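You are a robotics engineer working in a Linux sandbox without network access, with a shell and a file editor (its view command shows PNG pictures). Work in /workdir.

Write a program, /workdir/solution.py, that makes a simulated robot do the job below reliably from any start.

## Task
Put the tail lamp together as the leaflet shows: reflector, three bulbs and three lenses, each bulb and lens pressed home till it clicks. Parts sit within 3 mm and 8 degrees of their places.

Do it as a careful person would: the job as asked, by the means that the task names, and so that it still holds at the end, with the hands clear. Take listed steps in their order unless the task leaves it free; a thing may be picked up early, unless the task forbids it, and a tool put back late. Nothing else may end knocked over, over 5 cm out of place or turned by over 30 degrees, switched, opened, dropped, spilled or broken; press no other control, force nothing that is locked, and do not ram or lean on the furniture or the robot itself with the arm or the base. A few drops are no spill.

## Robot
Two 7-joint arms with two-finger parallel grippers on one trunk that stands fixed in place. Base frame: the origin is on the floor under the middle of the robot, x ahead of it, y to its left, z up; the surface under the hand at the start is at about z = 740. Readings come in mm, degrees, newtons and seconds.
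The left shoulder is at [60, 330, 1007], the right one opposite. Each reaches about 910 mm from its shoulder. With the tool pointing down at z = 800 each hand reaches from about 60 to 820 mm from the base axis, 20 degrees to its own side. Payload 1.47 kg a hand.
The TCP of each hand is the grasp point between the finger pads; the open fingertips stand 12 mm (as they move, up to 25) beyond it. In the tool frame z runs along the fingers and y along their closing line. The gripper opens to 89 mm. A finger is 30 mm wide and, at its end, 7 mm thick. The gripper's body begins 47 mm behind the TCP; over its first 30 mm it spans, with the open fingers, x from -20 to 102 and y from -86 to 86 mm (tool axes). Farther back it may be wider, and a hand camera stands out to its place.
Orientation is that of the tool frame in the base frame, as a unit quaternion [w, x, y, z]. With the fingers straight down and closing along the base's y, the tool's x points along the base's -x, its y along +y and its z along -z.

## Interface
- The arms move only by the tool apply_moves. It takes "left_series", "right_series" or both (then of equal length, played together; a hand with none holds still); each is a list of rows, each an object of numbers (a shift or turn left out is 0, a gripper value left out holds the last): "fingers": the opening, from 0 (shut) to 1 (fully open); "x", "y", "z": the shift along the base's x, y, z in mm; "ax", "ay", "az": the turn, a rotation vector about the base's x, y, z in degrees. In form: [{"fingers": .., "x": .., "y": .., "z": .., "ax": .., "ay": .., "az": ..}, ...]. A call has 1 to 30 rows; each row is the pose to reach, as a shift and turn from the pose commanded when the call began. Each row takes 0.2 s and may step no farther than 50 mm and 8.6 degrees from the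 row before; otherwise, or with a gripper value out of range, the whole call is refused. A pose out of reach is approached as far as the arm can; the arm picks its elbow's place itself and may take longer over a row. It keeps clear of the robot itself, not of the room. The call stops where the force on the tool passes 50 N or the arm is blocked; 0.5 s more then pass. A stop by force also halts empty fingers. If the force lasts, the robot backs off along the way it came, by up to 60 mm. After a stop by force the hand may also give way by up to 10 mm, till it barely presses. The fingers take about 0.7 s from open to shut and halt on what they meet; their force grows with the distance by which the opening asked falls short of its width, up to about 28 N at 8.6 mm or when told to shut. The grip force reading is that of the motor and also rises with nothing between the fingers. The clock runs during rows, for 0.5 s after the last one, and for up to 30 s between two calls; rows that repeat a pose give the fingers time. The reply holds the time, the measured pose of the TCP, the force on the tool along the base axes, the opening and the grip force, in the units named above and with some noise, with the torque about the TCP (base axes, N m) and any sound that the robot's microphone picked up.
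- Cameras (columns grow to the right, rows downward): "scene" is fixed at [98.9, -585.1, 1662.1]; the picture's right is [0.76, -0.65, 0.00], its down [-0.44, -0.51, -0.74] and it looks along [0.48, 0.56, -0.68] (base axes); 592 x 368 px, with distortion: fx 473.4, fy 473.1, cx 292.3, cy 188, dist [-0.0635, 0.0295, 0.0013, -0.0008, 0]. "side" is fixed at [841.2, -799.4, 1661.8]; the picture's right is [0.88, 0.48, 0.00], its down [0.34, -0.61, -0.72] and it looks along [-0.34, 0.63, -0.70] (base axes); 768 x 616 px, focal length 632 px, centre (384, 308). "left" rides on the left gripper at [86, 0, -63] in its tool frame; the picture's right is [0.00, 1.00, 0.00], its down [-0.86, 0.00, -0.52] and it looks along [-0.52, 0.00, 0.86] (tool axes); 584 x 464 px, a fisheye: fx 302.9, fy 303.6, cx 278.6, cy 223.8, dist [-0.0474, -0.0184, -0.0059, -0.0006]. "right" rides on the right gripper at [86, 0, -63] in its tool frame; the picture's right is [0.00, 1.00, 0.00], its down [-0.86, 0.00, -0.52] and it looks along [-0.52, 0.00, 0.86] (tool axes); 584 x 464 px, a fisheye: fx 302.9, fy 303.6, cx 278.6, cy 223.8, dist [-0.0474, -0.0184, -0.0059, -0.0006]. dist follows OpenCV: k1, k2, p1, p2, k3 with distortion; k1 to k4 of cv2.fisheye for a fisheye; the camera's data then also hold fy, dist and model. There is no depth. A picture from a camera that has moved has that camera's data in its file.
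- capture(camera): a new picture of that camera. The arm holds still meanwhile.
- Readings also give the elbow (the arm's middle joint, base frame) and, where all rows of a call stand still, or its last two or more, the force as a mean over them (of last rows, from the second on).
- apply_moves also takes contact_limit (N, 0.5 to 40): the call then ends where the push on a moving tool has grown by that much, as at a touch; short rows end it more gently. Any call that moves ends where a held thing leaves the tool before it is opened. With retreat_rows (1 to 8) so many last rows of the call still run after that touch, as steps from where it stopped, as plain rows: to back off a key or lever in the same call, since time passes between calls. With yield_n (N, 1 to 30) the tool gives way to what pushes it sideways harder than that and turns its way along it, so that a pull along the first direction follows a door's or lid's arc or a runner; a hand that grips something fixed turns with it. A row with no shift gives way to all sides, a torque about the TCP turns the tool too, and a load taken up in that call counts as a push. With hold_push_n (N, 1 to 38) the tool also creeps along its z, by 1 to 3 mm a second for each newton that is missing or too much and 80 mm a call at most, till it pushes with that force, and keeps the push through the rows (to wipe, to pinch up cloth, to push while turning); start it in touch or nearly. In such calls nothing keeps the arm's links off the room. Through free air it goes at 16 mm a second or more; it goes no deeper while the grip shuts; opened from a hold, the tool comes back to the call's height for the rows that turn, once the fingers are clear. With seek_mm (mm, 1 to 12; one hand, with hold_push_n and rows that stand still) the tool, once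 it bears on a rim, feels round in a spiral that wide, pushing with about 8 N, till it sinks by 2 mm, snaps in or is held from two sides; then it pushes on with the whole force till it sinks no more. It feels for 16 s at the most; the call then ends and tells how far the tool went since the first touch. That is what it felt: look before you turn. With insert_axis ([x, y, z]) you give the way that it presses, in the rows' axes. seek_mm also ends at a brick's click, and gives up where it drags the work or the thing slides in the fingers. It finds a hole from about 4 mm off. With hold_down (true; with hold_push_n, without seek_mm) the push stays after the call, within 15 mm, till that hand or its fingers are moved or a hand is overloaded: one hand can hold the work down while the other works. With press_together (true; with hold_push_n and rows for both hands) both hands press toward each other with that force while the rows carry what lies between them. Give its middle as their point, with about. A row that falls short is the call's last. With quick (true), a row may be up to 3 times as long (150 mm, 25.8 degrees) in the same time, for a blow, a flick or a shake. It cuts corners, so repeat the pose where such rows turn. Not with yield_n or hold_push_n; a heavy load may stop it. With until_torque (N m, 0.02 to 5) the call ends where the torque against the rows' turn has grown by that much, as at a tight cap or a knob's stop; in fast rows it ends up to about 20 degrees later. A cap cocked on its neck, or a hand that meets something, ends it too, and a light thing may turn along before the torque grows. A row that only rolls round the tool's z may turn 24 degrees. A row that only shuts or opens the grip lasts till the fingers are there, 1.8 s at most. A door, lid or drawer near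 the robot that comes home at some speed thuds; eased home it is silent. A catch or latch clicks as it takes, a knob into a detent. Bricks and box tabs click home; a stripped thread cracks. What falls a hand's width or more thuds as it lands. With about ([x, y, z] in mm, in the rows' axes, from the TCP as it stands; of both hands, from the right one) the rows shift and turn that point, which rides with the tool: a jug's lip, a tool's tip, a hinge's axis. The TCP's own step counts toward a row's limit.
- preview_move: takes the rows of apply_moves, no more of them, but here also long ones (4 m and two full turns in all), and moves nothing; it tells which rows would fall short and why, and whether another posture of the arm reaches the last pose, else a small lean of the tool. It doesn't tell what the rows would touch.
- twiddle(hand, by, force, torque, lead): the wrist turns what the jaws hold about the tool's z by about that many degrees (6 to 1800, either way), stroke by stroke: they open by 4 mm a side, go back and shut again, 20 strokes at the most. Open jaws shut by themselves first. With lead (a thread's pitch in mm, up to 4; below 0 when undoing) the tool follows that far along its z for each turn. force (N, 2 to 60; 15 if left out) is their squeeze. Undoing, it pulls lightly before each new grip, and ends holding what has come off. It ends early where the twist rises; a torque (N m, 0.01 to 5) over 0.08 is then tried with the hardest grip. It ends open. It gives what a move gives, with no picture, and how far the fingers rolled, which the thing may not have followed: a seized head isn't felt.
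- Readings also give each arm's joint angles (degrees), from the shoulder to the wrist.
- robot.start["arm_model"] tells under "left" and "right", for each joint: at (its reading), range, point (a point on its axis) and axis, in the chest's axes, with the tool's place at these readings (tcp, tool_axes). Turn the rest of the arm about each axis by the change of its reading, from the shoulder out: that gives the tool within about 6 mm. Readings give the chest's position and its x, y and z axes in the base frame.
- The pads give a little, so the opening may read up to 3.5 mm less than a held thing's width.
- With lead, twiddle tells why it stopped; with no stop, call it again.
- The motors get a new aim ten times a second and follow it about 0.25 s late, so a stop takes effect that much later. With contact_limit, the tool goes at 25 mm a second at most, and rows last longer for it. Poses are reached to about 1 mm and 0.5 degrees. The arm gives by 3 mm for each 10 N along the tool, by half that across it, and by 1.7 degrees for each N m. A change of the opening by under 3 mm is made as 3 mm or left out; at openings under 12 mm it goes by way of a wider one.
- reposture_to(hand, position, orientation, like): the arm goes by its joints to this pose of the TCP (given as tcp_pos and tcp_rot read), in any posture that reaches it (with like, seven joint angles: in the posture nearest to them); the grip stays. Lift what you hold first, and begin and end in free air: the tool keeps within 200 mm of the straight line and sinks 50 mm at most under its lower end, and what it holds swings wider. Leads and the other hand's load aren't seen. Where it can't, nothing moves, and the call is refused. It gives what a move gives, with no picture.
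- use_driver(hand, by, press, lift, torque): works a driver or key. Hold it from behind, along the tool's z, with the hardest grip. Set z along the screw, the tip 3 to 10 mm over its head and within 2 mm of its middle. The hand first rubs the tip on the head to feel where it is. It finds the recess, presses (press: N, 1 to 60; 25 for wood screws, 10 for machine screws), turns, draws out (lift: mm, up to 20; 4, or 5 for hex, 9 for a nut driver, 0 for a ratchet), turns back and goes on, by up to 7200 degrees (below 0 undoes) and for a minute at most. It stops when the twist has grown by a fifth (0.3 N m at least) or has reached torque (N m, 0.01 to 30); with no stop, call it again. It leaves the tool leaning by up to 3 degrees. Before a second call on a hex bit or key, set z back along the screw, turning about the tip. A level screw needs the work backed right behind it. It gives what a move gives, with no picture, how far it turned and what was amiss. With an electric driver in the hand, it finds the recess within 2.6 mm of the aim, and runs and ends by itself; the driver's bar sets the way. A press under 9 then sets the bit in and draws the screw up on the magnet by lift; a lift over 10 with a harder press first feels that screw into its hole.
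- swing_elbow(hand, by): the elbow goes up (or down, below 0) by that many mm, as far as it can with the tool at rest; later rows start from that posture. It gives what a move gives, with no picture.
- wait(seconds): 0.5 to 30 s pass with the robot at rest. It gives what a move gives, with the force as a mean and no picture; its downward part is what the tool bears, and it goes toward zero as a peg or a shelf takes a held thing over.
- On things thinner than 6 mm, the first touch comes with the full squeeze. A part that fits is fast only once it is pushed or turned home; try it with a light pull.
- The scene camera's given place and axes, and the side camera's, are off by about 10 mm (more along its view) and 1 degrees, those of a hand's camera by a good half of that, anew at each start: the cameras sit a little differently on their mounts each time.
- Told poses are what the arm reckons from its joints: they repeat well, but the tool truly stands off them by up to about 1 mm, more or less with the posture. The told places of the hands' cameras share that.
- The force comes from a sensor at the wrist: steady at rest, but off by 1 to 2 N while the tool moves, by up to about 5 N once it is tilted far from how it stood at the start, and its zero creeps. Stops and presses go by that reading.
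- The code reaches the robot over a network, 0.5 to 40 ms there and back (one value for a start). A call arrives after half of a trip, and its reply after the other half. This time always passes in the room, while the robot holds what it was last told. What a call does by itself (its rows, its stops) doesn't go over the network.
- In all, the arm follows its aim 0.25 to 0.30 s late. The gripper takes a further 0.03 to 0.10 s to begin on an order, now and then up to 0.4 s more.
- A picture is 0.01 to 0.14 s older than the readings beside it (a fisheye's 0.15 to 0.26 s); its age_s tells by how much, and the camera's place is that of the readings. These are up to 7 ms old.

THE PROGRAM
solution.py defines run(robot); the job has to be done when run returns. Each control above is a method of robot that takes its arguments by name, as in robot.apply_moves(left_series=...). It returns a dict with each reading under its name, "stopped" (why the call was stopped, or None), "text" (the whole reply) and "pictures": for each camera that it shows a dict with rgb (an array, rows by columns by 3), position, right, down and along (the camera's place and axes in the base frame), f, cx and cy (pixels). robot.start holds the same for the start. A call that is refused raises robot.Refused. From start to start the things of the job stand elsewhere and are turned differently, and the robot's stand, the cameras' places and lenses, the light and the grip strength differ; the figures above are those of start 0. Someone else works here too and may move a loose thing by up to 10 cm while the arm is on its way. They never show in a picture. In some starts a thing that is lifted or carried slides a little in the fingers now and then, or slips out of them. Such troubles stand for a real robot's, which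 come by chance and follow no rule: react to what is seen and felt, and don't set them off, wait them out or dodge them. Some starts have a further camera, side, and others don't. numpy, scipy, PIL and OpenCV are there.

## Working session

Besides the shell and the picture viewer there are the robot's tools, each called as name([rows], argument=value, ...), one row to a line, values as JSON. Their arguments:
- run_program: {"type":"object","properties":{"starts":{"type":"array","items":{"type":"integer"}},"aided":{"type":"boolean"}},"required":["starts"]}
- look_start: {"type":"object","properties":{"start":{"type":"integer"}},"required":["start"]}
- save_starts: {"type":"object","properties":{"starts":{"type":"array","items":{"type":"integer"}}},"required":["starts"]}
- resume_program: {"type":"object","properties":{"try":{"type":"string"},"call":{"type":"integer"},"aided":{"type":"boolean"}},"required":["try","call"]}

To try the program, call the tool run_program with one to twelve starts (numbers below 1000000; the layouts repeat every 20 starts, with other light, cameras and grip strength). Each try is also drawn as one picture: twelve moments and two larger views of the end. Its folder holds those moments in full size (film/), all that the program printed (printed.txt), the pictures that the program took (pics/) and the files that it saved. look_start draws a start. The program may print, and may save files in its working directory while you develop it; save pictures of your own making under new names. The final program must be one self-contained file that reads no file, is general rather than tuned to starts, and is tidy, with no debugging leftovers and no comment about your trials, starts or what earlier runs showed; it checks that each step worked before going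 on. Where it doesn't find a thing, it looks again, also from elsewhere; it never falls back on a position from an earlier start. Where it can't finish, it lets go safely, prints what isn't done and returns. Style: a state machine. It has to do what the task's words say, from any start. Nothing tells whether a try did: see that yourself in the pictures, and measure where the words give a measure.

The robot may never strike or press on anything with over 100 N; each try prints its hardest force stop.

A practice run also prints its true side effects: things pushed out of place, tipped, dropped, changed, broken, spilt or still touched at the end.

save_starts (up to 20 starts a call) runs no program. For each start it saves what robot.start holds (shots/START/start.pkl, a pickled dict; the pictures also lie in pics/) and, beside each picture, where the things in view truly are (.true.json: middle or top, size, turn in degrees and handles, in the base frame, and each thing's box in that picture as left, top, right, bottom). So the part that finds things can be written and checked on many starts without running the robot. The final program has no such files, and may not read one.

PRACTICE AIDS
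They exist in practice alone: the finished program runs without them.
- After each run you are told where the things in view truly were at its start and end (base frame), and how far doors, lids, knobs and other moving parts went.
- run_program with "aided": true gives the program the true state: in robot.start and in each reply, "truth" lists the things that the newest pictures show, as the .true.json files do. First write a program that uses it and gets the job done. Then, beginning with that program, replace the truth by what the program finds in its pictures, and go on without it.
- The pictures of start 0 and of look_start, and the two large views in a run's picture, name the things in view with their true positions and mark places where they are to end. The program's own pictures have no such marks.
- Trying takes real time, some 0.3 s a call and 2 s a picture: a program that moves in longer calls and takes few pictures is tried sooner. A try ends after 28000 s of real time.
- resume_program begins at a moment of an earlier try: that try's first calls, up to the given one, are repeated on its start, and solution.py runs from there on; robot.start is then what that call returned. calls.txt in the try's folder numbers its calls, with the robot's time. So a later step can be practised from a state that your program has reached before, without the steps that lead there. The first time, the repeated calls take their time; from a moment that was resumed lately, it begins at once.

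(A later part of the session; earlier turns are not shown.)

run_program(starts=[130,131,132,133,134,135,136,137,138,139,140,141])

```text
start 130: the program ran to its end; ended at 531 s after 391 calls; force stops 0; side effects: none; picture: runs/034_start130/film.png
truly, at the start (base frame, mm): reflector bowl middle [635.0, 297.0, 748.0], turned -14.0 degrees; stop lamp bulb middle [524.0, -218.0, 758.0], turned -163.0 degrees; tail lamp lens middle [579.0, 123.0, 765.0], turned -161.0 degrees; indicator bulb middle [701.0, 233.0, 755.0], turned 112.0 degrees; indicator bulb middle [746.0, -188.0, 755.0], turned 39.0 degrees; indicator lens middle [778.0, -20.0, 765.0], turned 106.0 degrees; indicator lens middle [686.0, -166.0, 765.0], turned 17.0 degrees; bulb holder middle [585.0, -120.0, 748.0], turned -90.0 degrees
truly, at the end (base frame, mm): reflector bowl middle [690.0, 49.0, 794.0], turned 51.0 degrees; stop lamp bulb middle [690.0, 50.0, 806.0], turned -88.0 degrees; tail lamp lens middle [690.0, 50.0, 805.0], turned -90.0 degrees; indicator bulb middle [690.0, 150.0, 803.0], turned 91.0 degrees; indicator bulb middle [690.0, -50.0, 803.0], turned 91.0 degrees; indicator lens middle [690.0, 150.0, 805.0], turned 60.0 degrees; indicator lens middle [690.0, -50.0, 805.0], turned 16.0 degrees; bright drive sprocket middle [720.0, -515.0, 757.0], turned -90.0 degrees; sprocket board middle [720.0, -515.0, 747.0], turned -90.0 degrees; bulb holder middle [585.0, -120.0, 748.0], turned -90.0 degrees; door middle [51.0, 572.0, 999.0], turned to 0.0 degrees (shut 0.0, open 100.0)
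truly, parts that move: door turns from 0 (shut) to 100 (open) degrees: 0 at the start, 0 to 0 on the way, 0 at the end
The reflector lies on its seat.
The stop bulb has clicked home.
The indicator bulb has clicked home.
The indicator bulb has clicked home.
The tail lens has clicked home.
The indicator lens has clicked home.
The indicator lens has clicked home.

start 131: the program ran to its end; ended at 545 s after 411 calls; force stops 0; side effects: none; picture: runs/034_start131/film.png
truly, at the start (base frame, mm): reflector bowl middle [601.0, 270.0, 748.0], turned 99.0 degrees; stop lamp bulb middle [566.0, 102.0, 758.0], turned 139.0 degrees; tail lamp lens middle [706.0, 259.0, 765.0], turned -109.0 degrees; indicator bulb middle [591.0, -241.0, 755.0], turned -94.0 degrees; indicator bulb middle [590.0, 58.0, 755.0], turned -159.0 degrees; indicator lens middle [689.0, -160.0, 765.0], turned -18.0 degrees; indicator lens middle [778.0, 80.0, 765.0], turned 79.0 degrees; bulb holder middle [585.0, -120.0, 748.0], turned -90.0 degrees
truly, at the end (base frame, mm): reflector bowl middle [690.0, 49.0, 794.0], turned 99.0 degrees; stop lamp bulb middle [690.0, 50.0, 806.0], turned 89.0 degrees; tail lamp lens middle [690.0, 50.0, 805.0], turned -90.0 degrees; indicator bulb middle [690.0, -50.0, 803.0], turned -93.0 degrees; indicator bulb middle [690.0, 150.0, 803.0], turned -91.0 degrees; indicator lens middle [690.0, -50.0, 805.0], turned -18.0 degrees; indicator lens middle [690.0, 150.0, 805.0], turned 79.0 degrees; bright drive sprocket middle [720.0, -515.0, 757.0], turned -90.0 degrees; sprocket board middle [720.0, -515.0, 747.0], turned -90.0 degrees; bulb holder middle [585.0, -120.0, 748.0], turned -90.0 degrees; door middle [51.0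, 572.0, 999.0], turned to 0.0 degrees (shut 0.0, open 100.0)
truly, parts that move: door turns from 0 (shut) to 100 (open) degrees: 0 at the start, 0 to 0 on the way, 0 at the end
The reflector lies on its seat.
The stop bulb has clicked home.
The indicator bulb has clicked home.
The indicator bulb has clicked home.
The tail lens has clicked home.
The indicator lens has clicked home.
The indicator lens has clicked home.

start 132: the program ran to its end; ended at 2311 s after 1505 calls; force stops 0; side effects: none; picture: runs/034_start132/film.png
truly, at the start (base frame, mm): reflector bowl middle [724.0, 262.0, 748.0], turned -11.0 degrees; stop lamp bulb middle [692.0, -170.0, 758.0], turned 32.0 degrees; tail lamp lens middle [580.0, 276.0, 765.0], turned -130.0 degrees; indicator bulb middle [594.0, -247.0, 755.0], turned -79.0 degrees; indicator bulb middle [618.0, 144.0, 755.0], turned 107.0 degrees; indicator lens middle [576.0, 56.0, 765.0], turned -101.0 degrees; indicator lens middle [763.0, -131.0, 765.0], turned 55.0 degrees
truly, at the end (base frame, mm): reflector bowl middle [690.0, 49.0, 794.0], turned -6.0 degrees; stop lamp bulb middle [690.0, 50.0, 806.0], turned -91.0 degrees; tail lamp lens middle [690.0, 50.0, 805.0], turned -90.0 degrees; indicator bulb middle [690.0, -50.0, 803.0], turned -90.0 degrees; indicator bulb middle [690.0, 150.0, 803.0], turned 91.0 degrees; indicator lens middle [690.0, 150.0, 805.0], turned -101.0 degrees; indicator lens middle [690.0, -50.0, 805.0], turned 55.0 degrees; bright drive sprocket middle [720.0, -515.0, 757.0], turned -90.0 degrees; sprocket board middle [720.0, -515.0, 747.0], turned -90.0 degrees; bulb holder middle [585.0, -120.0, 748.0], turned -90.0 degrees; door middle [51.0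, 572.0, 999.0], turned to 0.0 degrees (shut 0.0, open 100.0)
truly, parts that move: door turns from 0 (shut) to 100 (open) degrees: 0 at the start, 0 to 0 on the way, 0 at the end
The reflector lies on its seat.
inspect: the stop bulb is no longer where it was
check: the stop bulb hasn't stayed where it was put
check: the stop bulb hasn't stayed where it was put
check: the stop bulb hasn't stayed where it was put
check: the stop bulb hasn't stayed where it was put
check: the stop bulb hasn't stayed where it was put
check: the stop bulb hasn't stayed where it was put
check: the stop bulb hasn't stayed where it was put
check: the stop bulb hasn't stayed where it was put
The stop bulb has clicked home.
The indicator bulb has clicked home.
The indicator bulb has clicked home.
The tail lens has clicked home.
The indicator lens has clicked home.
The indicator lens has clicked home.

start 133: the program ran to its end; ended at 422 s after 319 calls; force stops 0; side effects: none; picture: runs/034_start133/film.png
truly, at the start (base frame, mm): reflector bowl middle [410.0, 648.0, 748.0], turned 112.0 degrees; stop lamp bulb middle [562.0, 527.0, 758.0], turned -38.0 degrees; tail lamp lens middle [374.0, 450.0, 765.0], turned 121.0 degrees; indicator bulb middle [450.0, 358.0, 755.0], turned -89.0 degrees; indicator bulb middle [656.0, 167.0, 755.0], turned -135.0 degrees; indicator lens middle [655.0, 459.0, 765.0], turned -42.0 degrees; indicator lens middle [751.0, 293.0, 765.0], turned 27.0 degrees; bulb holder middle [569.0, 258.0, 748.0], turned -45.0 degrees; lamp leaflet middle [734.0, 596.0, 873.0], turned -47.0 degrees
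truly, at the end (base frame, mm): reflector bowl middle [524.0, 453.0, 794.0], turned 112.0 degrees; stop lamp bulb middle [523.0, 453.0, 806.0], turned -45.0 degrees; tail lamp lens middle [523.0, 453.0, 805.0], turned 135.0 degrees; indicator bulb middle [452.0, 523.0, 803.0], turned -44.0 degrees; indicator bulb middle [594.0, 382.0, 803.0], turned 136.0 degrees; indicator lens middle [594.0, 382.0, 805.0], turned -42.0 degrees; indicator lens middle [452.0, 523.0, 805.0], turned 27.0 degrees; bulb holder middle [569.0, 258.0, 748.0], turned -45.0 degrees; lamp leaflet middle [734.0, 596.0, 873.0], turned -47.0 degrees
The reflector lies on its seat.
The stop bulb has clicked home.
The indicator bulb has clicked home.
The indicator bulb has clicked home.
The tail lens has clicked home.
The indicator lens has clicked home.
The indicator lens has clicked home.

start 134: the program ran to its end; ended at 579 s after 396 calls; force stops 0; side effects: none; picture: runs/034_start134/film.png
truly, at the start (base frame, mm): reflector bowl middle [608.0, 41.0, 748.0], turned -115.0 degrees; stop lamp bulb middle [603.0, 272.0, 758.0], turned 70.0 degrees; tail lamp lens middle [585.0, 140.0, 765.0], turned 139.0 degrees; indicator bulb middle [700.0, -232.0, 755.0], turned -89.0 degrees; indicator bulb middle [665.0, -158.0, 755.0], turned 93.0 degrees; indicator lens middle [759.0, -154.0, 765.0], turned -112.0 degrees; indicator lens middle [780.0, 49.0, 765.0], turned 157.0 degrees; bulb holder middle [585.0, -120.0, 748.0], turned -90.0 degrees
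truly, at the end (base frame, mm): reflector bowl middle [690.0, 50.0, 794.0], turned -101.0 degrees; stop lamp bulb middle [690.0, 50.0, 806.0], turned 89.0 degrees; tail lamp lens middle [690.0, 50.0, 805.0], turned 90.0 degrees; indicator bulb middle [690.0, -50.0, 803.0], turned -88.0 degrees; indicator bulb middle [690.0, 150.0, 803.0], turned 89.0 degrees; indicator lens middle [690.0, -50.0, 805.0], turned -113.0 degrees; indicator lens middle [690.0, 150.0, 805.0], turned 155.0 degrees; bright drive sprocket middle [720.0, -515.0, 757.0], turned -90.0 degrees; sprocket board middle [720.0, -515.0, 747.0], turned -90.0 degrees; bulb holder middle [585.0, -120.0, 748.0], turned -90.0 degrees; door middle [51.0, 572.0, 999.0], turned to 0.0 degrees (shut 0.0, open 100.0)
truly, parts that move: door turns from 0 (shut) to 100 (open) degrees: 0 at the start, 0 to 0 on the way, 0 at the end
reach: the reflector is no longer where it was
The reflector lies on its seat.
The stop bulb has clicked home.
The indicator bulb has clicked home.
The indicator bulb has clicked home.
The tail lens has clicked home.
The indicator lens has clicked home.
The indicator lens has clicked home.

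start 135: the program ran to its end; ended at 500 s after 366 calls; force stops 0; side effects: none; picture: runs/034_start135/film.png
truly, at the start (base frame, mm): reflector bowl middle [576.0, 300.0, 748.0], turned -1.0 degrees; stop lamp bulb middle [766.0, -26.0, 758.0], turned -64.0 degrees; tail lamp lens middle [591.0, 90.0, 765.0], turned -84.0 degrees; indicator bulb middle [523.0, -290.0, 755.0], turned 162.0 degrees; indicator bulb middle [540.0, -36.0, 755.0], turned -100.0 degrees; indicator lens middle [744.0, -167.0, 765.0], turned 24.0 degrees; indicator lens middle [759.0, -261.0, 765.0], turned -40.0 degrees; bulb holder middle [585.0, -170.0, 748.0], turned -90.0 degrees
truly, at the end (base frame, mm): reflector bowl middle [691.0, 0.0, 794.0], turned -76.0 degrees; tail lamp lens middle [690.0, 0.0, 805.0], turned -90.0 degrees; indicator bulb middle [690.0, -100.0, 803.0], turned 90.0 degrees; indicator bulb middle [690.0, 100.0, 803.0], turned -92.0 degrees; indicator lens middle [690.0, 100.0, 805.0], turned -6.0 degrees; indicator lens middle [690.0, -100.0, 805.0], turned -40.0 degrees; bulb holder middle [585.0, -170.0, 748.0], turned -90.0 degrees; bright drive sprocket middle [720.0, -565.0, 757.0], turned -90.0 degrees; sprocket board middle [720.0, -565.0, 747.0], turned -90.0 degrees; door middle [51.0, 522.0, 999.0], turned to 0.0 degrees (shut 0.0, open 100.0)
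truly, parts that move: door turns from 0 (shut) to 100 (open) degrees: 0 at the start, 0 to 0 on the way, 0 at the end
The reflector lies on its seat.
The stop bulb has clicked home.
The indicator bulb has clicked home.
The indicator bulb has clicked home.
The tail lens has clicked home.
The indicator lens has clicked home.
The indicator lens has clicked home.

start 136: the program ran to its end; ended at 750 s after 580 calls; force stops 0; side effects: none; picture: runs/034_start136/film.png
truly, at the start (base frame, mm): reflector bowl middle [588.0, 250.0, 748.0], turned -56.0 degrees; stop lamp bulb middle [662.0, -117.0, 758.0], turned 7.0 degrees; tail lamp lens middle [693.0, 282.0, 765.0], turned 51.0 degrees; indicator bulb middle [587.0, 95.0, 755.0], turned -99.0 degrees; indicator bulb middle [711.0, -99.0, 755.0], turned -33.0 degrees; indicator lens middle [726.0, -156.0, 765.0], turned 71.0 degrees; indicator lens middle [762.0, 34.0, 765.0], turned 75.0 degrees; bulb holder middle [585.0, -120.0, 748.0], turned -90.0 degrees
truly, at the end (base frame, mm): reflector bowl middle [690.0, 49.0, 794.0], turned -71.0 degrees; stop lamp bulb middle [690.0, 50.0, 806.0], turned 90.0 degrees; tail lamp lens middle [690.0, 50.0, 805.0], turned 90.0 degrees; indicator bulb middle [690.0, 150.0, 803.0], turned -91.0 degrees; indicator bulb middle [690.0, -50.0, 803.0], turned -88.0 degrees; indicator lens middle [690.0, -50.0, 805.0], turned 71.0 degrees; indicator lens middle [690.0, 150.0, 805.0], turned 75.0 degrees; bright drive sprocket middle [720.0, -515.0, 757.0], turned -90.0 degrees; sprocket board middle [720.0, -515.0, 747.0], turned -90.0 degrees; bulb holder middle [585.0, -120.0, 748.0], turned -90.0 degrees; door middle [51.0, 572.0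, 999.0], turned to 0.0 degrees (shut 0.0, open 100.0)
truly, parts that move: door turns from 0 (shut) to 100 (open) degrees: 0 at the start, 0 to 0 on the way, 0 at the end
The reflector lies on its seat.
The stop bulb has clicked home.
The indicator bulb has clicked home.
The indicator bulb has clicked home.
The tail lens has clicked home.
The indicator lens has clicked home.
The indicator lens has clicked home.

start 137: the program ran to its end; ended at 599 s after 430 calls; force stops 0; side effects: none; picture: runs/034_start137/film.png
truly, at the start (base frame, mm): reflector bowl middle [578.0, 335.0, 748.0], turned -59.0 degrees; stop lamp bulb middle [653.0, -241.0, 758.0], turned -125.0 degrees; tail lamp lens middle [590.0, 115.0, 765.0], turned 61.0 degrees; indicator bulb middle [546.0, 243.0, 755.0], turned -49.0 degrees; indicator bulb middle [553.0, 14.0, 755.0], turned -115.0 degrees; indicator lens middle [722.0, -157.0, 765.0], turned -104.0 degrees; indicator lens middle [780.0, 6.0, 765.0], turned 136.0 degrees
truly, at the end (base frame, mm): reflector bowl middle [690.0, 49.0, 794.0], turned -29.0 degrees; stop lamp bulb middle [690.0, 50.0, 806.0], turned -91.0 degrees; tail lamp lens middle [690.0, 50.0, 805.0], turned 90.0 degrees; indicator bulb middle [690.0, 150.0, 803.0], turned -88.0 degrees; indicator bulb middle [690.0, -50.0, 803.0], turned -91.0 degrees; indicator lens middle [690.0, -50.0, 805.0], turned -104.0 degrees; indicator lens middle [690.0, 150.0, 805.0], turned 135.0 degrees; bright drive sprocket middle [720.0, -515.0, 757.0], turned -90.0 degrees; sprocket board middle [720.0, -515.0, 747.0], turned -90.0 degrees; bulb holder middle [585.0, -120.0, 748.0], turned -90.0 degrees; door middle [51.0, 572.0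, 999.0], turned to 0.0 degrees (shut 0.0, open 100.0)
truly, parts that move: door turns from 0 (shut) to 100 (open) degrees: 0 at the start, 0 to 0 on the way, 0 at the end
The reflector lies on its seat.
The stop bulb has clicked home.
reach: the indicator bulb is no longer where it was
The indicator bulb has clicked home.
The indicator bulb has clicked home.
The tail lens has clicked home.
The indicator lens has clicked home.
The indicator lens has clicked home.

start 138: the program ran to its end; ended at 510 s after 365 calls; force stops 0; side effects: none; picture: runs/034_start138/film.png
truly, at the start (base frame, mm): reflector bowl middle [735.0, 278.0, 748.0], turned 23.0 degrees; stop lamp bulb middle [798.0, -88.0, 758.0], turned -139.0 degrees; tail lamp lens middle [636.0, 268.0, 765.0], turned 27.0 degrees; indicator bulb middle [639.0, -234.0, 755.0], turned -124.0 degrees; indicator bulb middle [545.0, -236.0, 755.0], turned -111.0 degrees; indicator lens middle [734.0, -145.0, 765.0], turned -176.0 degrees; indicator lens middle [583.0, 67.0, 765.0], turned 76.0 degrees; bulb holder middle [585.0, -120.0, 748.0], turned -90.0 degrees
truly, at the end (base frame, mm): reflector bowl middle [691.0, 50.0, 794.0], turned 23.0 degrees; stop lamp bulb middle [690.0, 50.0, 806.0], turned -91.0 degrees; tail lamp lens middle [690.0, 50.0, 805.0], turned 90.0 degrees; indicator bulb middle [690.0, -50.0, 803.0], turned -92.0 degrees; indicator bulb middle [690.0, 150.0, 803.0], turned -92.0 degrees; indicator lens middle [690.0, -50.0, 805.0], turned -176.0 degrees; indicator lens middle [690.0, 150.0, 805.0], turned 76.0 degrees; bright drive sprocket middle [720.0, -515.0, 757.0], turned -90.0 degrees; sprocket board middle [720.0, -515.0,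 747.0], turned -90.0 degrees; bulb holder middle [585.0, -120.0, 748.0], turned -90.0 degrees; door middle [51.0, 572.0, 999.0], turned to 0.0 degrees (shut 0.0, open 100.0)
truly, parts that move: door turns from 0 (shut) to 100 (open) degrees: 0 at the start, 0 to 0 on the way, 0 at the end
The reflector lies on its seat.
The stop bulb has clicked home.
The indicator bulb has clicked home.
The indicator bulb has clicked home.
The tail lens has clicked home.
The indicator lens has clicked home.
The indicator lens has clicked home.

start 139: the program ran to its end; ended at 772 s after 522 calls; force stops 0; side effects: none; picture: runs/034_start139/film.png
truly, at the start (base frame, mm): reflector bowl middle [726.0, 327.0, 748.0], turned 33.0 degrees; stop lamp bulb middle [526.0, -104.0, 758.0], turned -20.0 degrees; tail lamp lens middle [591.0, 194.0, 765.0], turned -129.0 degrees; indicator bulb middle [798.0, 31.0, 755.0], turned -57.0 degrees; indicator bulb middle [568.0, -244.0, 755.0], turned 82.0 degrees; indicator lens middle [566.0, 66.0, 765.0], turned -54.0 degrees; indicator lens middle [716.0, -165.0, 765.0], turned -168.0 degrees; bulb holder middle [585.0, -120.0, 748.0], turned -90.0 degrees
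truly, at the end (base frame, mm): stop lamp bulb middle [690.0, 50.0, 806.0], turned 90.0 degrees; tail lamp lens middle [690.0, 50.0, 805.0], turned -90.0 degrees; indicator bulb middle [690.0, 150.0, 803.0], turned -88.0 degrees; indicator bulb middle [690.0, -50.0, 803.0], turned 90.0 degrees; indicator lens middle [690.0, 150.0, 805.0], turned -40.0 degrees; indicator lens middle [690.0, -50.0, 805.0], turned -168.0 degrees; bright drive sprocket middle [720.0, -515.0, 757.0], turned -90.0 degrees; sprocket board middle [720.0, -515.0, 747.0], turned -90.0 degrees; bulb holder middle [585.0, -120.0, 748.0], turned -90.0 degrees; door middle [51.0, 572.0, 999.0], turned to 0.0 degrees (shut 0.0, open 100.0)
truly, parts that move: door turns from 0 (shut) to 100 (open) degrees: 0 at the start, 0 to 0 on the way, 0 at the end
The reflector lies on its seat.
inspect: the stop bulb is no longer where it was
choose: the stop bulb isn't found
The stop bulb has clicked home.
The indicator bulb has clicked home.
The indicator bulb has clicked home.
The tail lens has clicked home.
The indicator lens has clicked home.
The indicator lens has clicked home.

start 140: the program ran to its end; ended at 499 s after 366 calls; force stops 0; side effects: none; picture: runs/034_start140/film.png
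truly, at the start (base frame, mm): reflector bowl middle [594.0, 38.0, 748.0], turned -175.0 degrees; stop lamp bulb middle [656.0, -214.0, 758.0], turned 91.0 degrees; tail lamp lens middle [686.0, 278.0, 765.0], turned 72.0 degrees; indicator bulb middle [548.0, 71.0, 755.0], turned 94.0 degrees; indicator bulb middle [701.0, -158.0, 755.0], turned 4.0 degrees; indicator lens middle [771.0, -104.0, 765.0], turned 17.0 degrees; indicator lens middle [780.0, -236.0, 765.0], turned 130.0 degrees; bulb holder middle [585.0, -120.0, 748.0], turned -90.0 degrees
truly, at the end (base frame, mm): reflector bowl middle [690.0, 49.0, 794.0], turned -175.0 degrees; stop lamp bulb middle [690.0, 50.0, 806.0], turned 89.0 degrees; tail lamp lens middle [690.0, 50.0, 805.0], turned 90.0 degrees; indicator bulb middle [690.0, 150.0, 803.0], turned 90.0 degrees; indicator bulb middle [690.0, -50.0, 803.0], turned 87.0 degrees; indicator lens middle [690.0, 150.0, 805.0], turned 2.0 degrees; indicator lens middle [690.0, -50.0, 805.0], turned 131.0 degrees; bright drive sprocket middle [720.0, -515.0, 757.0], turned -90.0 degrees; sprocket board middle [720.0, -515.0, 747.0], turned -90.0 degrees; bulb holder middle [585.0, -120.0, 748.0], turned -90.0 degrees; door middle [51.0, 572.0, 999.0], turned to 0.0 degrees (shut 0.0, open 100.0)
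truly, parts that move: door turns from 0 (shut) to 100 (open) degrees: 0 at the start, 0 to 0 on the way, 0 at the end
The reflector lies on its seat.
The stop bulb has clicked home.
The indicator bulb has clicked home.
The indicator bulb has clicked home.
The tail lens has clicked home.
The indicator lens has clicked home.
The indicator lens has clicked home.

start 141: the program ran to its end; ended at 2971 s after 1821 calls; force stops 0; side effects: none; picture: runs/034_start141/film.png
truly, at the start (base frame, mm): reflector bowl middle [587.0, 57.0, 748.0], turned -99.0 degrees; stop lamp bulb middle [675.0, -155.0, 758.0], turned 92.0 degrees; tail lamp lens middle [611.0, 248.0, 765.0], turned 153.0 degrees; indicator bulb middle [769.0, 42.0, 755.0], turned -30.0 degrees; indicator bulb middle [745.0, -148.0, 755.0], turned 140.0 degrees; indicator lens middle [686.0, -218.0, 765.0], turned -108.0 degrees; indicator lens middle [567.0, 141.0, 765.0], turned -65.0 degrees; bright drive sprocket middle [720.0, -515.0, 757.0], turned -90.0 degrees; distance tube middle [660.0, -855.0, 762.0], turned -90.0 degrees; sprocket board middle [720.0, -515.0, 747.0], turned -90.0 degrees
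truly, at the end (base frame, mm): reflector bowl middle [690.0, 50.0, 794.0], turned -78.0 degrees; stop lamp bulb middle [690.0, 50.0, 806.0], turned 89.0 degrees; tail lamp lens middle [690.0, 50.0, 805.0], turned 90.0 degrees; indicator bulb middle [690.0, 150.0, 803.0], turned -92.0 degrees; indicator bulb middle [690.0, -50.0, 803.0], turned 91.0 degrees; indicator lens middle [690.0, -50.0, 805.0], turned -138.0 degrees; indicator lens middle [690.0, 150.0, 805.0], turned -65.0 degrees; bright drive sprocket middle [720.0, -515.0, 757.0], turned -90.0 degrees; sprocket board middle [720.0, -515.0, 747.0], turned -90.0 degrees; bulb holder middle [585.0, -120.0, 748.0], turned -90.0 degrees; door middle [51.0, 572.0, 999.0], turned to 0.0 degrees (shut 0.0, open 100.0)
truly, parts that move: door turns from 0 (shut) to 100 (open) degrees: 0 at the start, 0 to 0 on the way, 0 at the end
The reflector lies on its seat.
inspect: the stop bulb is no longer where it was
check: the stop bulb hasn't stayed where it was put
inspect: the stop bulb is no longer where it was
check: the stop bulb hasn't stayed where it was put
check: the stop bulb hasn't stayed where it was put
check: the stop bulb hasn't stayed where it was put
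The stop bulb has clicked home.
The indicator bulb has clicked home.
inspect: the indicator bulb is no longer where it was
check: the indicator bulb hasn't stayed where it was put
check: the indicator bulb hasn't stayed where it was put
check: the indicator bulb hasn't stayed where it was put
check: the indicator bulb hasn't stayed where it was put
check: the indicator bulb hasn't stayed where it was put
check: the indicator bulb hasn't stayed where it was put
The indicator bulb has clicked home.
The tail lens has clicked home.
The indicator lens has clicked home.
The indicator lens has clicked home.
```

```bash
cd /workdir; cat dev/stand.py; echo ------; cat dev/tip.py; echo ------; cat dev/state.py; echo -----; cat dev/t28.py; grep -h "# fallen" runs/026_start4[01]/log.txt | head -12
```

```text
# ======== practice: stand fallen bulbs up again and again, with several ways of letting go ========
VARIANTS = eval(open('/workdir/dev/stand.txt').read())
RNG = np.random.default_rng()
def true_bulb(job, point):
    v = job.hand.view()
    T = [t for t in PROXY.truth if 'bulb' in t['name'] and 'holder' not in t['name'] and np.linalg.norm(point[:2] - t['centre'][:2]) < 45]
    return v, min(T, key=lambda t: np.linalg.norm(point - t['centre']), default=None)
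def fingers(hand, widths):
    hand.read(hand.robot.apply_moves(**{hand.side + '_series': [{'fingers': float(w / FULL_OPENING)} for w in widths]}))
def refind(job, kind, point):
    job.hand.open_to(FULL_OPENING)
    v, t = true_bulb(job, point)
    if t is None: job.setbacks = 0; raise Trouble('lost')
    c = np.r_[t['centre'][:2], job.bench[2]]
    guesses = [lying_bulb(kind, c - 4 * level(y), y) for y in range(0, 360, 30)] if t['tilt'] > 30 else [Part(kind, c, frame(0))]
    part = max((confirm([v], g, job.obstacles()) for g in guesses), key=lambda f: f[1])[0]
    job.parts.append(part)
def choose(self):
    self.setbacks = 0
    if PROXY.n > 880 or time.time() - PROXY.t0 > 1750: return self.finish
    bulbs = [p for p in self.parts if p.kind.blade]
    lying = [p for p in bulbs if p.lying]
    self.part = lying[0] if lying else bulbs[RNG.integers(len(bulbs))]
    self.step = next(s for s in self.steps if s[0] is self.part.kind)
    if lying: return self.inspect
    self.transfer = self.way_by_table(self.part, False, self.step) if RNG.random() < 0.5 or to_bench(self.bench, self.part.foot)[0] < -120 else None
    self.transfer = self.transfer or self.way_to(self.part, self.part.seen_from(self.bench[:3], frame(self.bench[3])).all_round(30))
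    if not self.transfer: return self.choose
    return self.approach
def set_down(self):
    hand, t = self.hand, self.transfer; kind = t.part.kind; w = kind.width
    if t.goal.lying: return _set_down(self)
    for n in range(7):
        variant = VARIANTS[RNG.integers(len(VARIANTS))]
        if n:
            hand.move(home); hand.open_to(0); hand.load = load; hand.move(home + [0, 0, 4, 0, RNG.uniform(-0.7, 0.7) if n < 6 else 7])
            self.zero = hand.force; hand.sink(8, 2.5, 1.5)
        elif not self.touch_down((0, 0), 0) and not hand.sink(12, 2.5, 1.5): raise Trouble('x')
        hand.relax(); home = hand.pose.copy(); ws = []
        exec(variant[1]); gap = hand.position[2] - home[2]
        load, hand.load = hand.load, None
        for widths in eval(variant[2]): fingers(hand, widths); ws.append(hand.opening)
        hand.open_to(t.opening)
        v, b = true_bulb(self, t.goal.middle)
        if b is None: hand.rise(70); v, b = true_bulb(self, t.goal.middle)
        if b and n < 6: print('TRIAL', variant[0], 'stood' if b['tilt'] < 10 else 'FELL', 'righted' if t.part.lying and n == 0 else 'again', kind.name[0], 'blade %d' % abs(wrap(b['yaw'] - hand.pose[3], 180)), 'pitch %d' % hand.pose[4], 'gap %.1f' % gap, np.round(np.array(ws) - w, 1), 'went', ((np.array(b['centre']) - t.goal.middle) @ frame(hand.pose[3])).round(), file=open('trials.txt', 'a'))
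        if not b or b['tilt'] > 10 or hand.position[2] > home[2] + 30: break
    hand.rise(max(home[2] + 70 - hand.position[2], 5))
    refind(self, kind, t.goal.middle); return self.choose
_set_down = Assembly.set_down
Assembly.choose, Assembly.set_down = choose, set_down
------

# ======== practice: at which tilt does a released bulb fall ========
VARIANTS = eval(open('/workdir/dev/tip.txt').read())
RNG = np.random.default_rng()
def true_bulb(job, point):
    v = job.hand.view()
    T = [t for t in PROXY.truth if 'bulb' in t['name'] and 'holder' not in t['name'] and np.linalg.norm(point[:2] - t['centre'][:2]) < 35]
    return v, min(T, key=lambda t: np.linalg.norm(point - t['centre']), default=None)
def fingers(hand, widths):
    hand.read(hand.robot.apply_moves(**{hand.side + '_series': [{'fingers': float(w / FULL_OPENING)} for w in widths]}))
def choose(self):
    self.setbacks = 0
    done = self.__dict__.setdefault('done', [])
    bulbs = [p for p in self.parts if p.kind.blade and not p.lying and not any(np.linalg.norm(p.foot - d) < 10 for d in done)]
    if not bulbs: return None
    part = self.part = bulbs[0]; done.append(part.foot.copy())
    T = [t for v in RECORD for t in v['truth'] or [] if 'bulb' in t['name'] and np.linalg.norm(part.foot[:2] - t['centre'][:2]) < 6]
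    part.axes = frame(T[-1]['yaw'])
    self.variant = VARIANTS[RNG.integers(len(VARIANTS))]
    for pitches in self.variant[1]:
        g = upright_grips(part)[0]
        keep = (np.abs(wrap(g.poses[:, 3] - part.yaw - 90, 180)) < 24) & np.isin(np.abs(g.poses[:, 4]), pitches)
        g = [Grips(g.poses[keep], g.width, g.costs[keep] + 0.1 * np.abs(wrap(g.poses[keep, 3] - part.yaw - 90, 180)))]
        self.transfer = max([best_transfer(h, part, g, [replace(part)], self.lamp(), self.surroundings(part)) for h in self.workers], key=merit_of)
        if self.transfer: return self.approach
    return self.choose
def carry(self):
    hand, t = self.hand, self.transfer; w = t.part.kind.width; sign = RNG.choice([-1, 1]); out = []
    for tilt in (0, 0.7, 1.4, 2.1, 2.8, 3.5, 4.5):
        if tilt: hand.open_to(0); hand.hold(t.part)
        home = hand.aim.copy(); p0 = hand.pose[4]
        goal = Part(t.part.kind, t.part.foot + 5 * UP, frame(hand.pose[3], sign * tilt) @ frame(-hand.pose[3]) @ t.part.axes)
        hand.move(home + [0, 0, 5, 0, 0]); hand.move(hand.pose_for(goal)); self.zero = hand.force
        hand.sink(8, 2.5, 1.5); exec(self.variant[2])
        real = hand.pose[4] - p0; f = (hand.force - self.zero)[2]; gap = hand.held().foot[2] - t.part.foot[2]
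        hand.load = None; exec(self.variant[3]); hand.open_to(t.opening); hand.robot.wait(seconds=1)
        v, b = true_bulb(self, t.part.middle)
        out.append('%.1f(F%.1f g%.1f)%s' % (real, f, gap, 'X' if not b or b['tilt'] > 5 else ''))
        if not b or b['tilt'] > 5: break
        hand.move(home)
    print('TIP', self.variant[0], t.part.kind.name[0], 'pitch %d' % hand.pose[4], *out, file=open('trials.txt', 'a'))
    hand.rise(80); hand.open_to(FULL_OPENING)
    return self.choose
Assembly.choose, Assembly.carry = choose, carry
------
from lib import *
import io, lib
G=vars(lib)
class U(pickle.Unpickler):
    def persistent_load(s,k): return G[k]
def job_at(run,call):
    r=pickle.load(open(f'/workdir/runs/{run}/record.pkl','rb')); rb=Rb(); rb.start=r['start']
    G['PROXY']=rb; G['BLANK']=np.zeros((464,584,3),np.uint8)
    return U(io.BytesIO(r['states'][call][1])).load()
-----
from lib import *
# plans for the layouts, and for bulbs that lie about
def show(t): return 'NONE' if not t else '%s %s %s>%s %s open %.0f merit %.0f%s'%(t.part.kind.name,t.hand.side[0],t.pick[3:].round(),t.place[3:].round(),to_bench(j.bench,t.goal.middle)[:2].round(),t.opening,t.merit,' HOME' if t.step else ' lying' if t.goal.lying else '')
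rng=np.random.default_rng(int(sys.argv[1]))
for run in sys.argv[2:]:
    j,V=offline_job(run); base=list(j.parts)
    for trial in range(4):
        j.parts=list(base); old=[p for p in j.parts if p.kind.blade][rng.integers(3)]; j.parts.remove(old)
        a=rng.uniform(0,360); yaw=a+rng.choice([90,-90])+rng.normal()*25; f=old.foot.copy()
        for d in np.arange(0,rng.uniform(40,130),1):
            b=lying_bulb(old.kind,old.foot+d*level(a),yaw)
            if d>25 and (distance_to(j.obstacles()[1:],b.surface()).min()<1 or to_bench(j.bench,b.middle)[0]<-170): break
        gapd=distance_to(j.obstacles()[1:],b.surface()).min()
        if gapd<-1: continue
        j.parts.append(b); j.step=next(s for s in STEPS if s[0] is b.kind); j.part=b
        o='%s %s yaw %.0f gap %.0f: '%(run[4:],to_bench(j.bench,b.middle)[:2].round(),wrap(b.yaw-j.bench[3]),gapd); t0=time.time()
        for leg in range(5):
            t=j.way_on(j.part) or j.way_to_make_room(); o+='\n      '+show(t)+' %.0fs'%(time.time()-t0); t0=time.time()
            if not t or t.step: break
            j.parts.remove(t.part); j.parts.append(t.goal)
            if t.part is j.part: j.part=t.goal
        print(o,flush=True)
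   # fallen [ 743.51 -199.5   751.26] -6 91.68 0.95 1.6
   # fallen [ 737.21 -199.02  751.2 ] -185 89.27 0.94 0.34
   # fallen [ 682.31 -230.03  751.33] -28 91.66 0.85 1.09
   # fallen [ 676.93 -227.14  751.25] -208 89.48 0.82 0.27
   # fallen [601.51 130.39 749.57] -225 87.78 0.84 1.11
   # fallen [605.68 126.23 749.85] -43 92.49 0.82 0.19
   # fallen [ 683.93 -228.77  751.18] -76 89.69 0.81 0.56
   # fallen [ 682.43 -222.9   751.22] -255 91.47 0.84 0.32
   # fallen [ 701.47 -245.09  751.27] -199 89.97 0.84 0.79
   # fallen [ 707.37 -247.15  751.3 ] -18 91.62 0.84 0.23
   # fallen [ 682.93 -231.76  751.46] -90 91.85 0.84 0.87
   # fallen [ 682.94 -225.78  751.31] 90 89.26 0.85 0.24
```

```bash
cd /workdir && cmp solution.py backup/clean_034.py && echo same && ls && ls -d */ | head -50 && wc -l solution.py
```

```text
same
backup
dev
keep
pics
runs
shots
solution.py
src
start0
backup/
dev/
keep/
pics/
runs/
shots/
src/
start0/
1692 solution.py
```

```bash
cd /workdir && ls -d *034* */*034* 2>/dev/null | head -30; cat dev/brief.sh
```

```text
backup/clean_034.py
backup/src_034
keep/034_right.json
keep/034_right.png
runs/034_start130
runs/034_start131
runs/034_start132
runs/034_start133
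runs/034_start134
runs/034_start135
runs/034_start136
runs/034_start137
runs/034_start138
runs/034_start139
runs/034_start140
runs/034_start141
#!/bin/bash
# brief.sh RUN: condensed log
awk '/^>>/{ if($2=="recover"||$2=="inspect"||$2=="carry"||$2=="set_down") printf "\n[%s %s]",$2,$3; next} /^ *# (plan|DROPPED|inspected|check|touch|pressed|fallen|tamped)/{s=$0; sub(/^ *# /,"",s); gsub(/  +/," ",s); gsub(/\[ /,"[",s); gsub(/ \]/,"]",s); printf " | %s",s}' /workdir/runs/$1/log.txt | cut -c1-${2:-420}; echo
```

```bash
cd /workdir && ls runs/034_start132 runs/034_start141; for s in 130 132 141; do echo == $s; cat runs/034_start$s/printed.txt | head -60; done
```

```text
runs/034_start132:
calls.txt
film
film.png
pics
printed.txt
solution.py

runs/034_start141:
calls.txt
film
film.png
pics
printed.txt
solution.py
== 130
The reflector lies on its seat.
The stop bulb has clicked home.
The indicator bulb has clicked home.
The indicator bulb has clicked home.
The tail lens has clicked home.
The indicator lens has clicked home.
The indicator lens has clicked home.
== 132
The reflector lies on its seat.
inspect: the stop bulb is no longer where it was
check: the stop bulb hasn't stayed where it was put
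check: the stop bulb hasn't stayed where it was put
check: the stop bulb hasn't stayed where it was put
check: the stop bulb hasn't stayed where it was put
check: the stop bulb hasn't stayed where it was put
check: the stop bulb hasn't stayed where it was put
check: the stop bulb hasn't stayed where it was put
check: the stop bulb hasn't stayed where it was put
The stop bulb has clicked home.
The indicator bulb has clicked home.
The indicator bulb has clicked home.
The tail lens has clicked home.
The indicator lens has clicked home.
The indicator lens has clicked home.
== 141
The reflector lies on its seat.
inspect: the stop bulb is no longer where it was
check: the stop bulb hasn't stayed where it was put
inspect: the stop bulb is no longer where it was
check: the stop bulb hasn't stayed where it was put
check: the stop bulb hasn't stayed where it was put
check: the stop bulb hasn't stayed where it was put
The stop bulb has clicked home.
The indicator bulb has clicked home.
inspect: the indicator bulb is no longer where it was
check: the indicator bulb hasn't stayed where it was put
check: the indicator bulb hasn't stayed where it was put
check: the indicator bulb hasn't stayed where it was put
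check: the indicator bulb hasn't stayed where it was put
check: the indicator bulb hasn't stayed where it was put
check: the indicator bulb hasn't stayed where it was put
The indicator bulb has clicked home.
The tail lens has clicked home.
The indicator lens has clicked home.
The indicator lens has clicked home.
```

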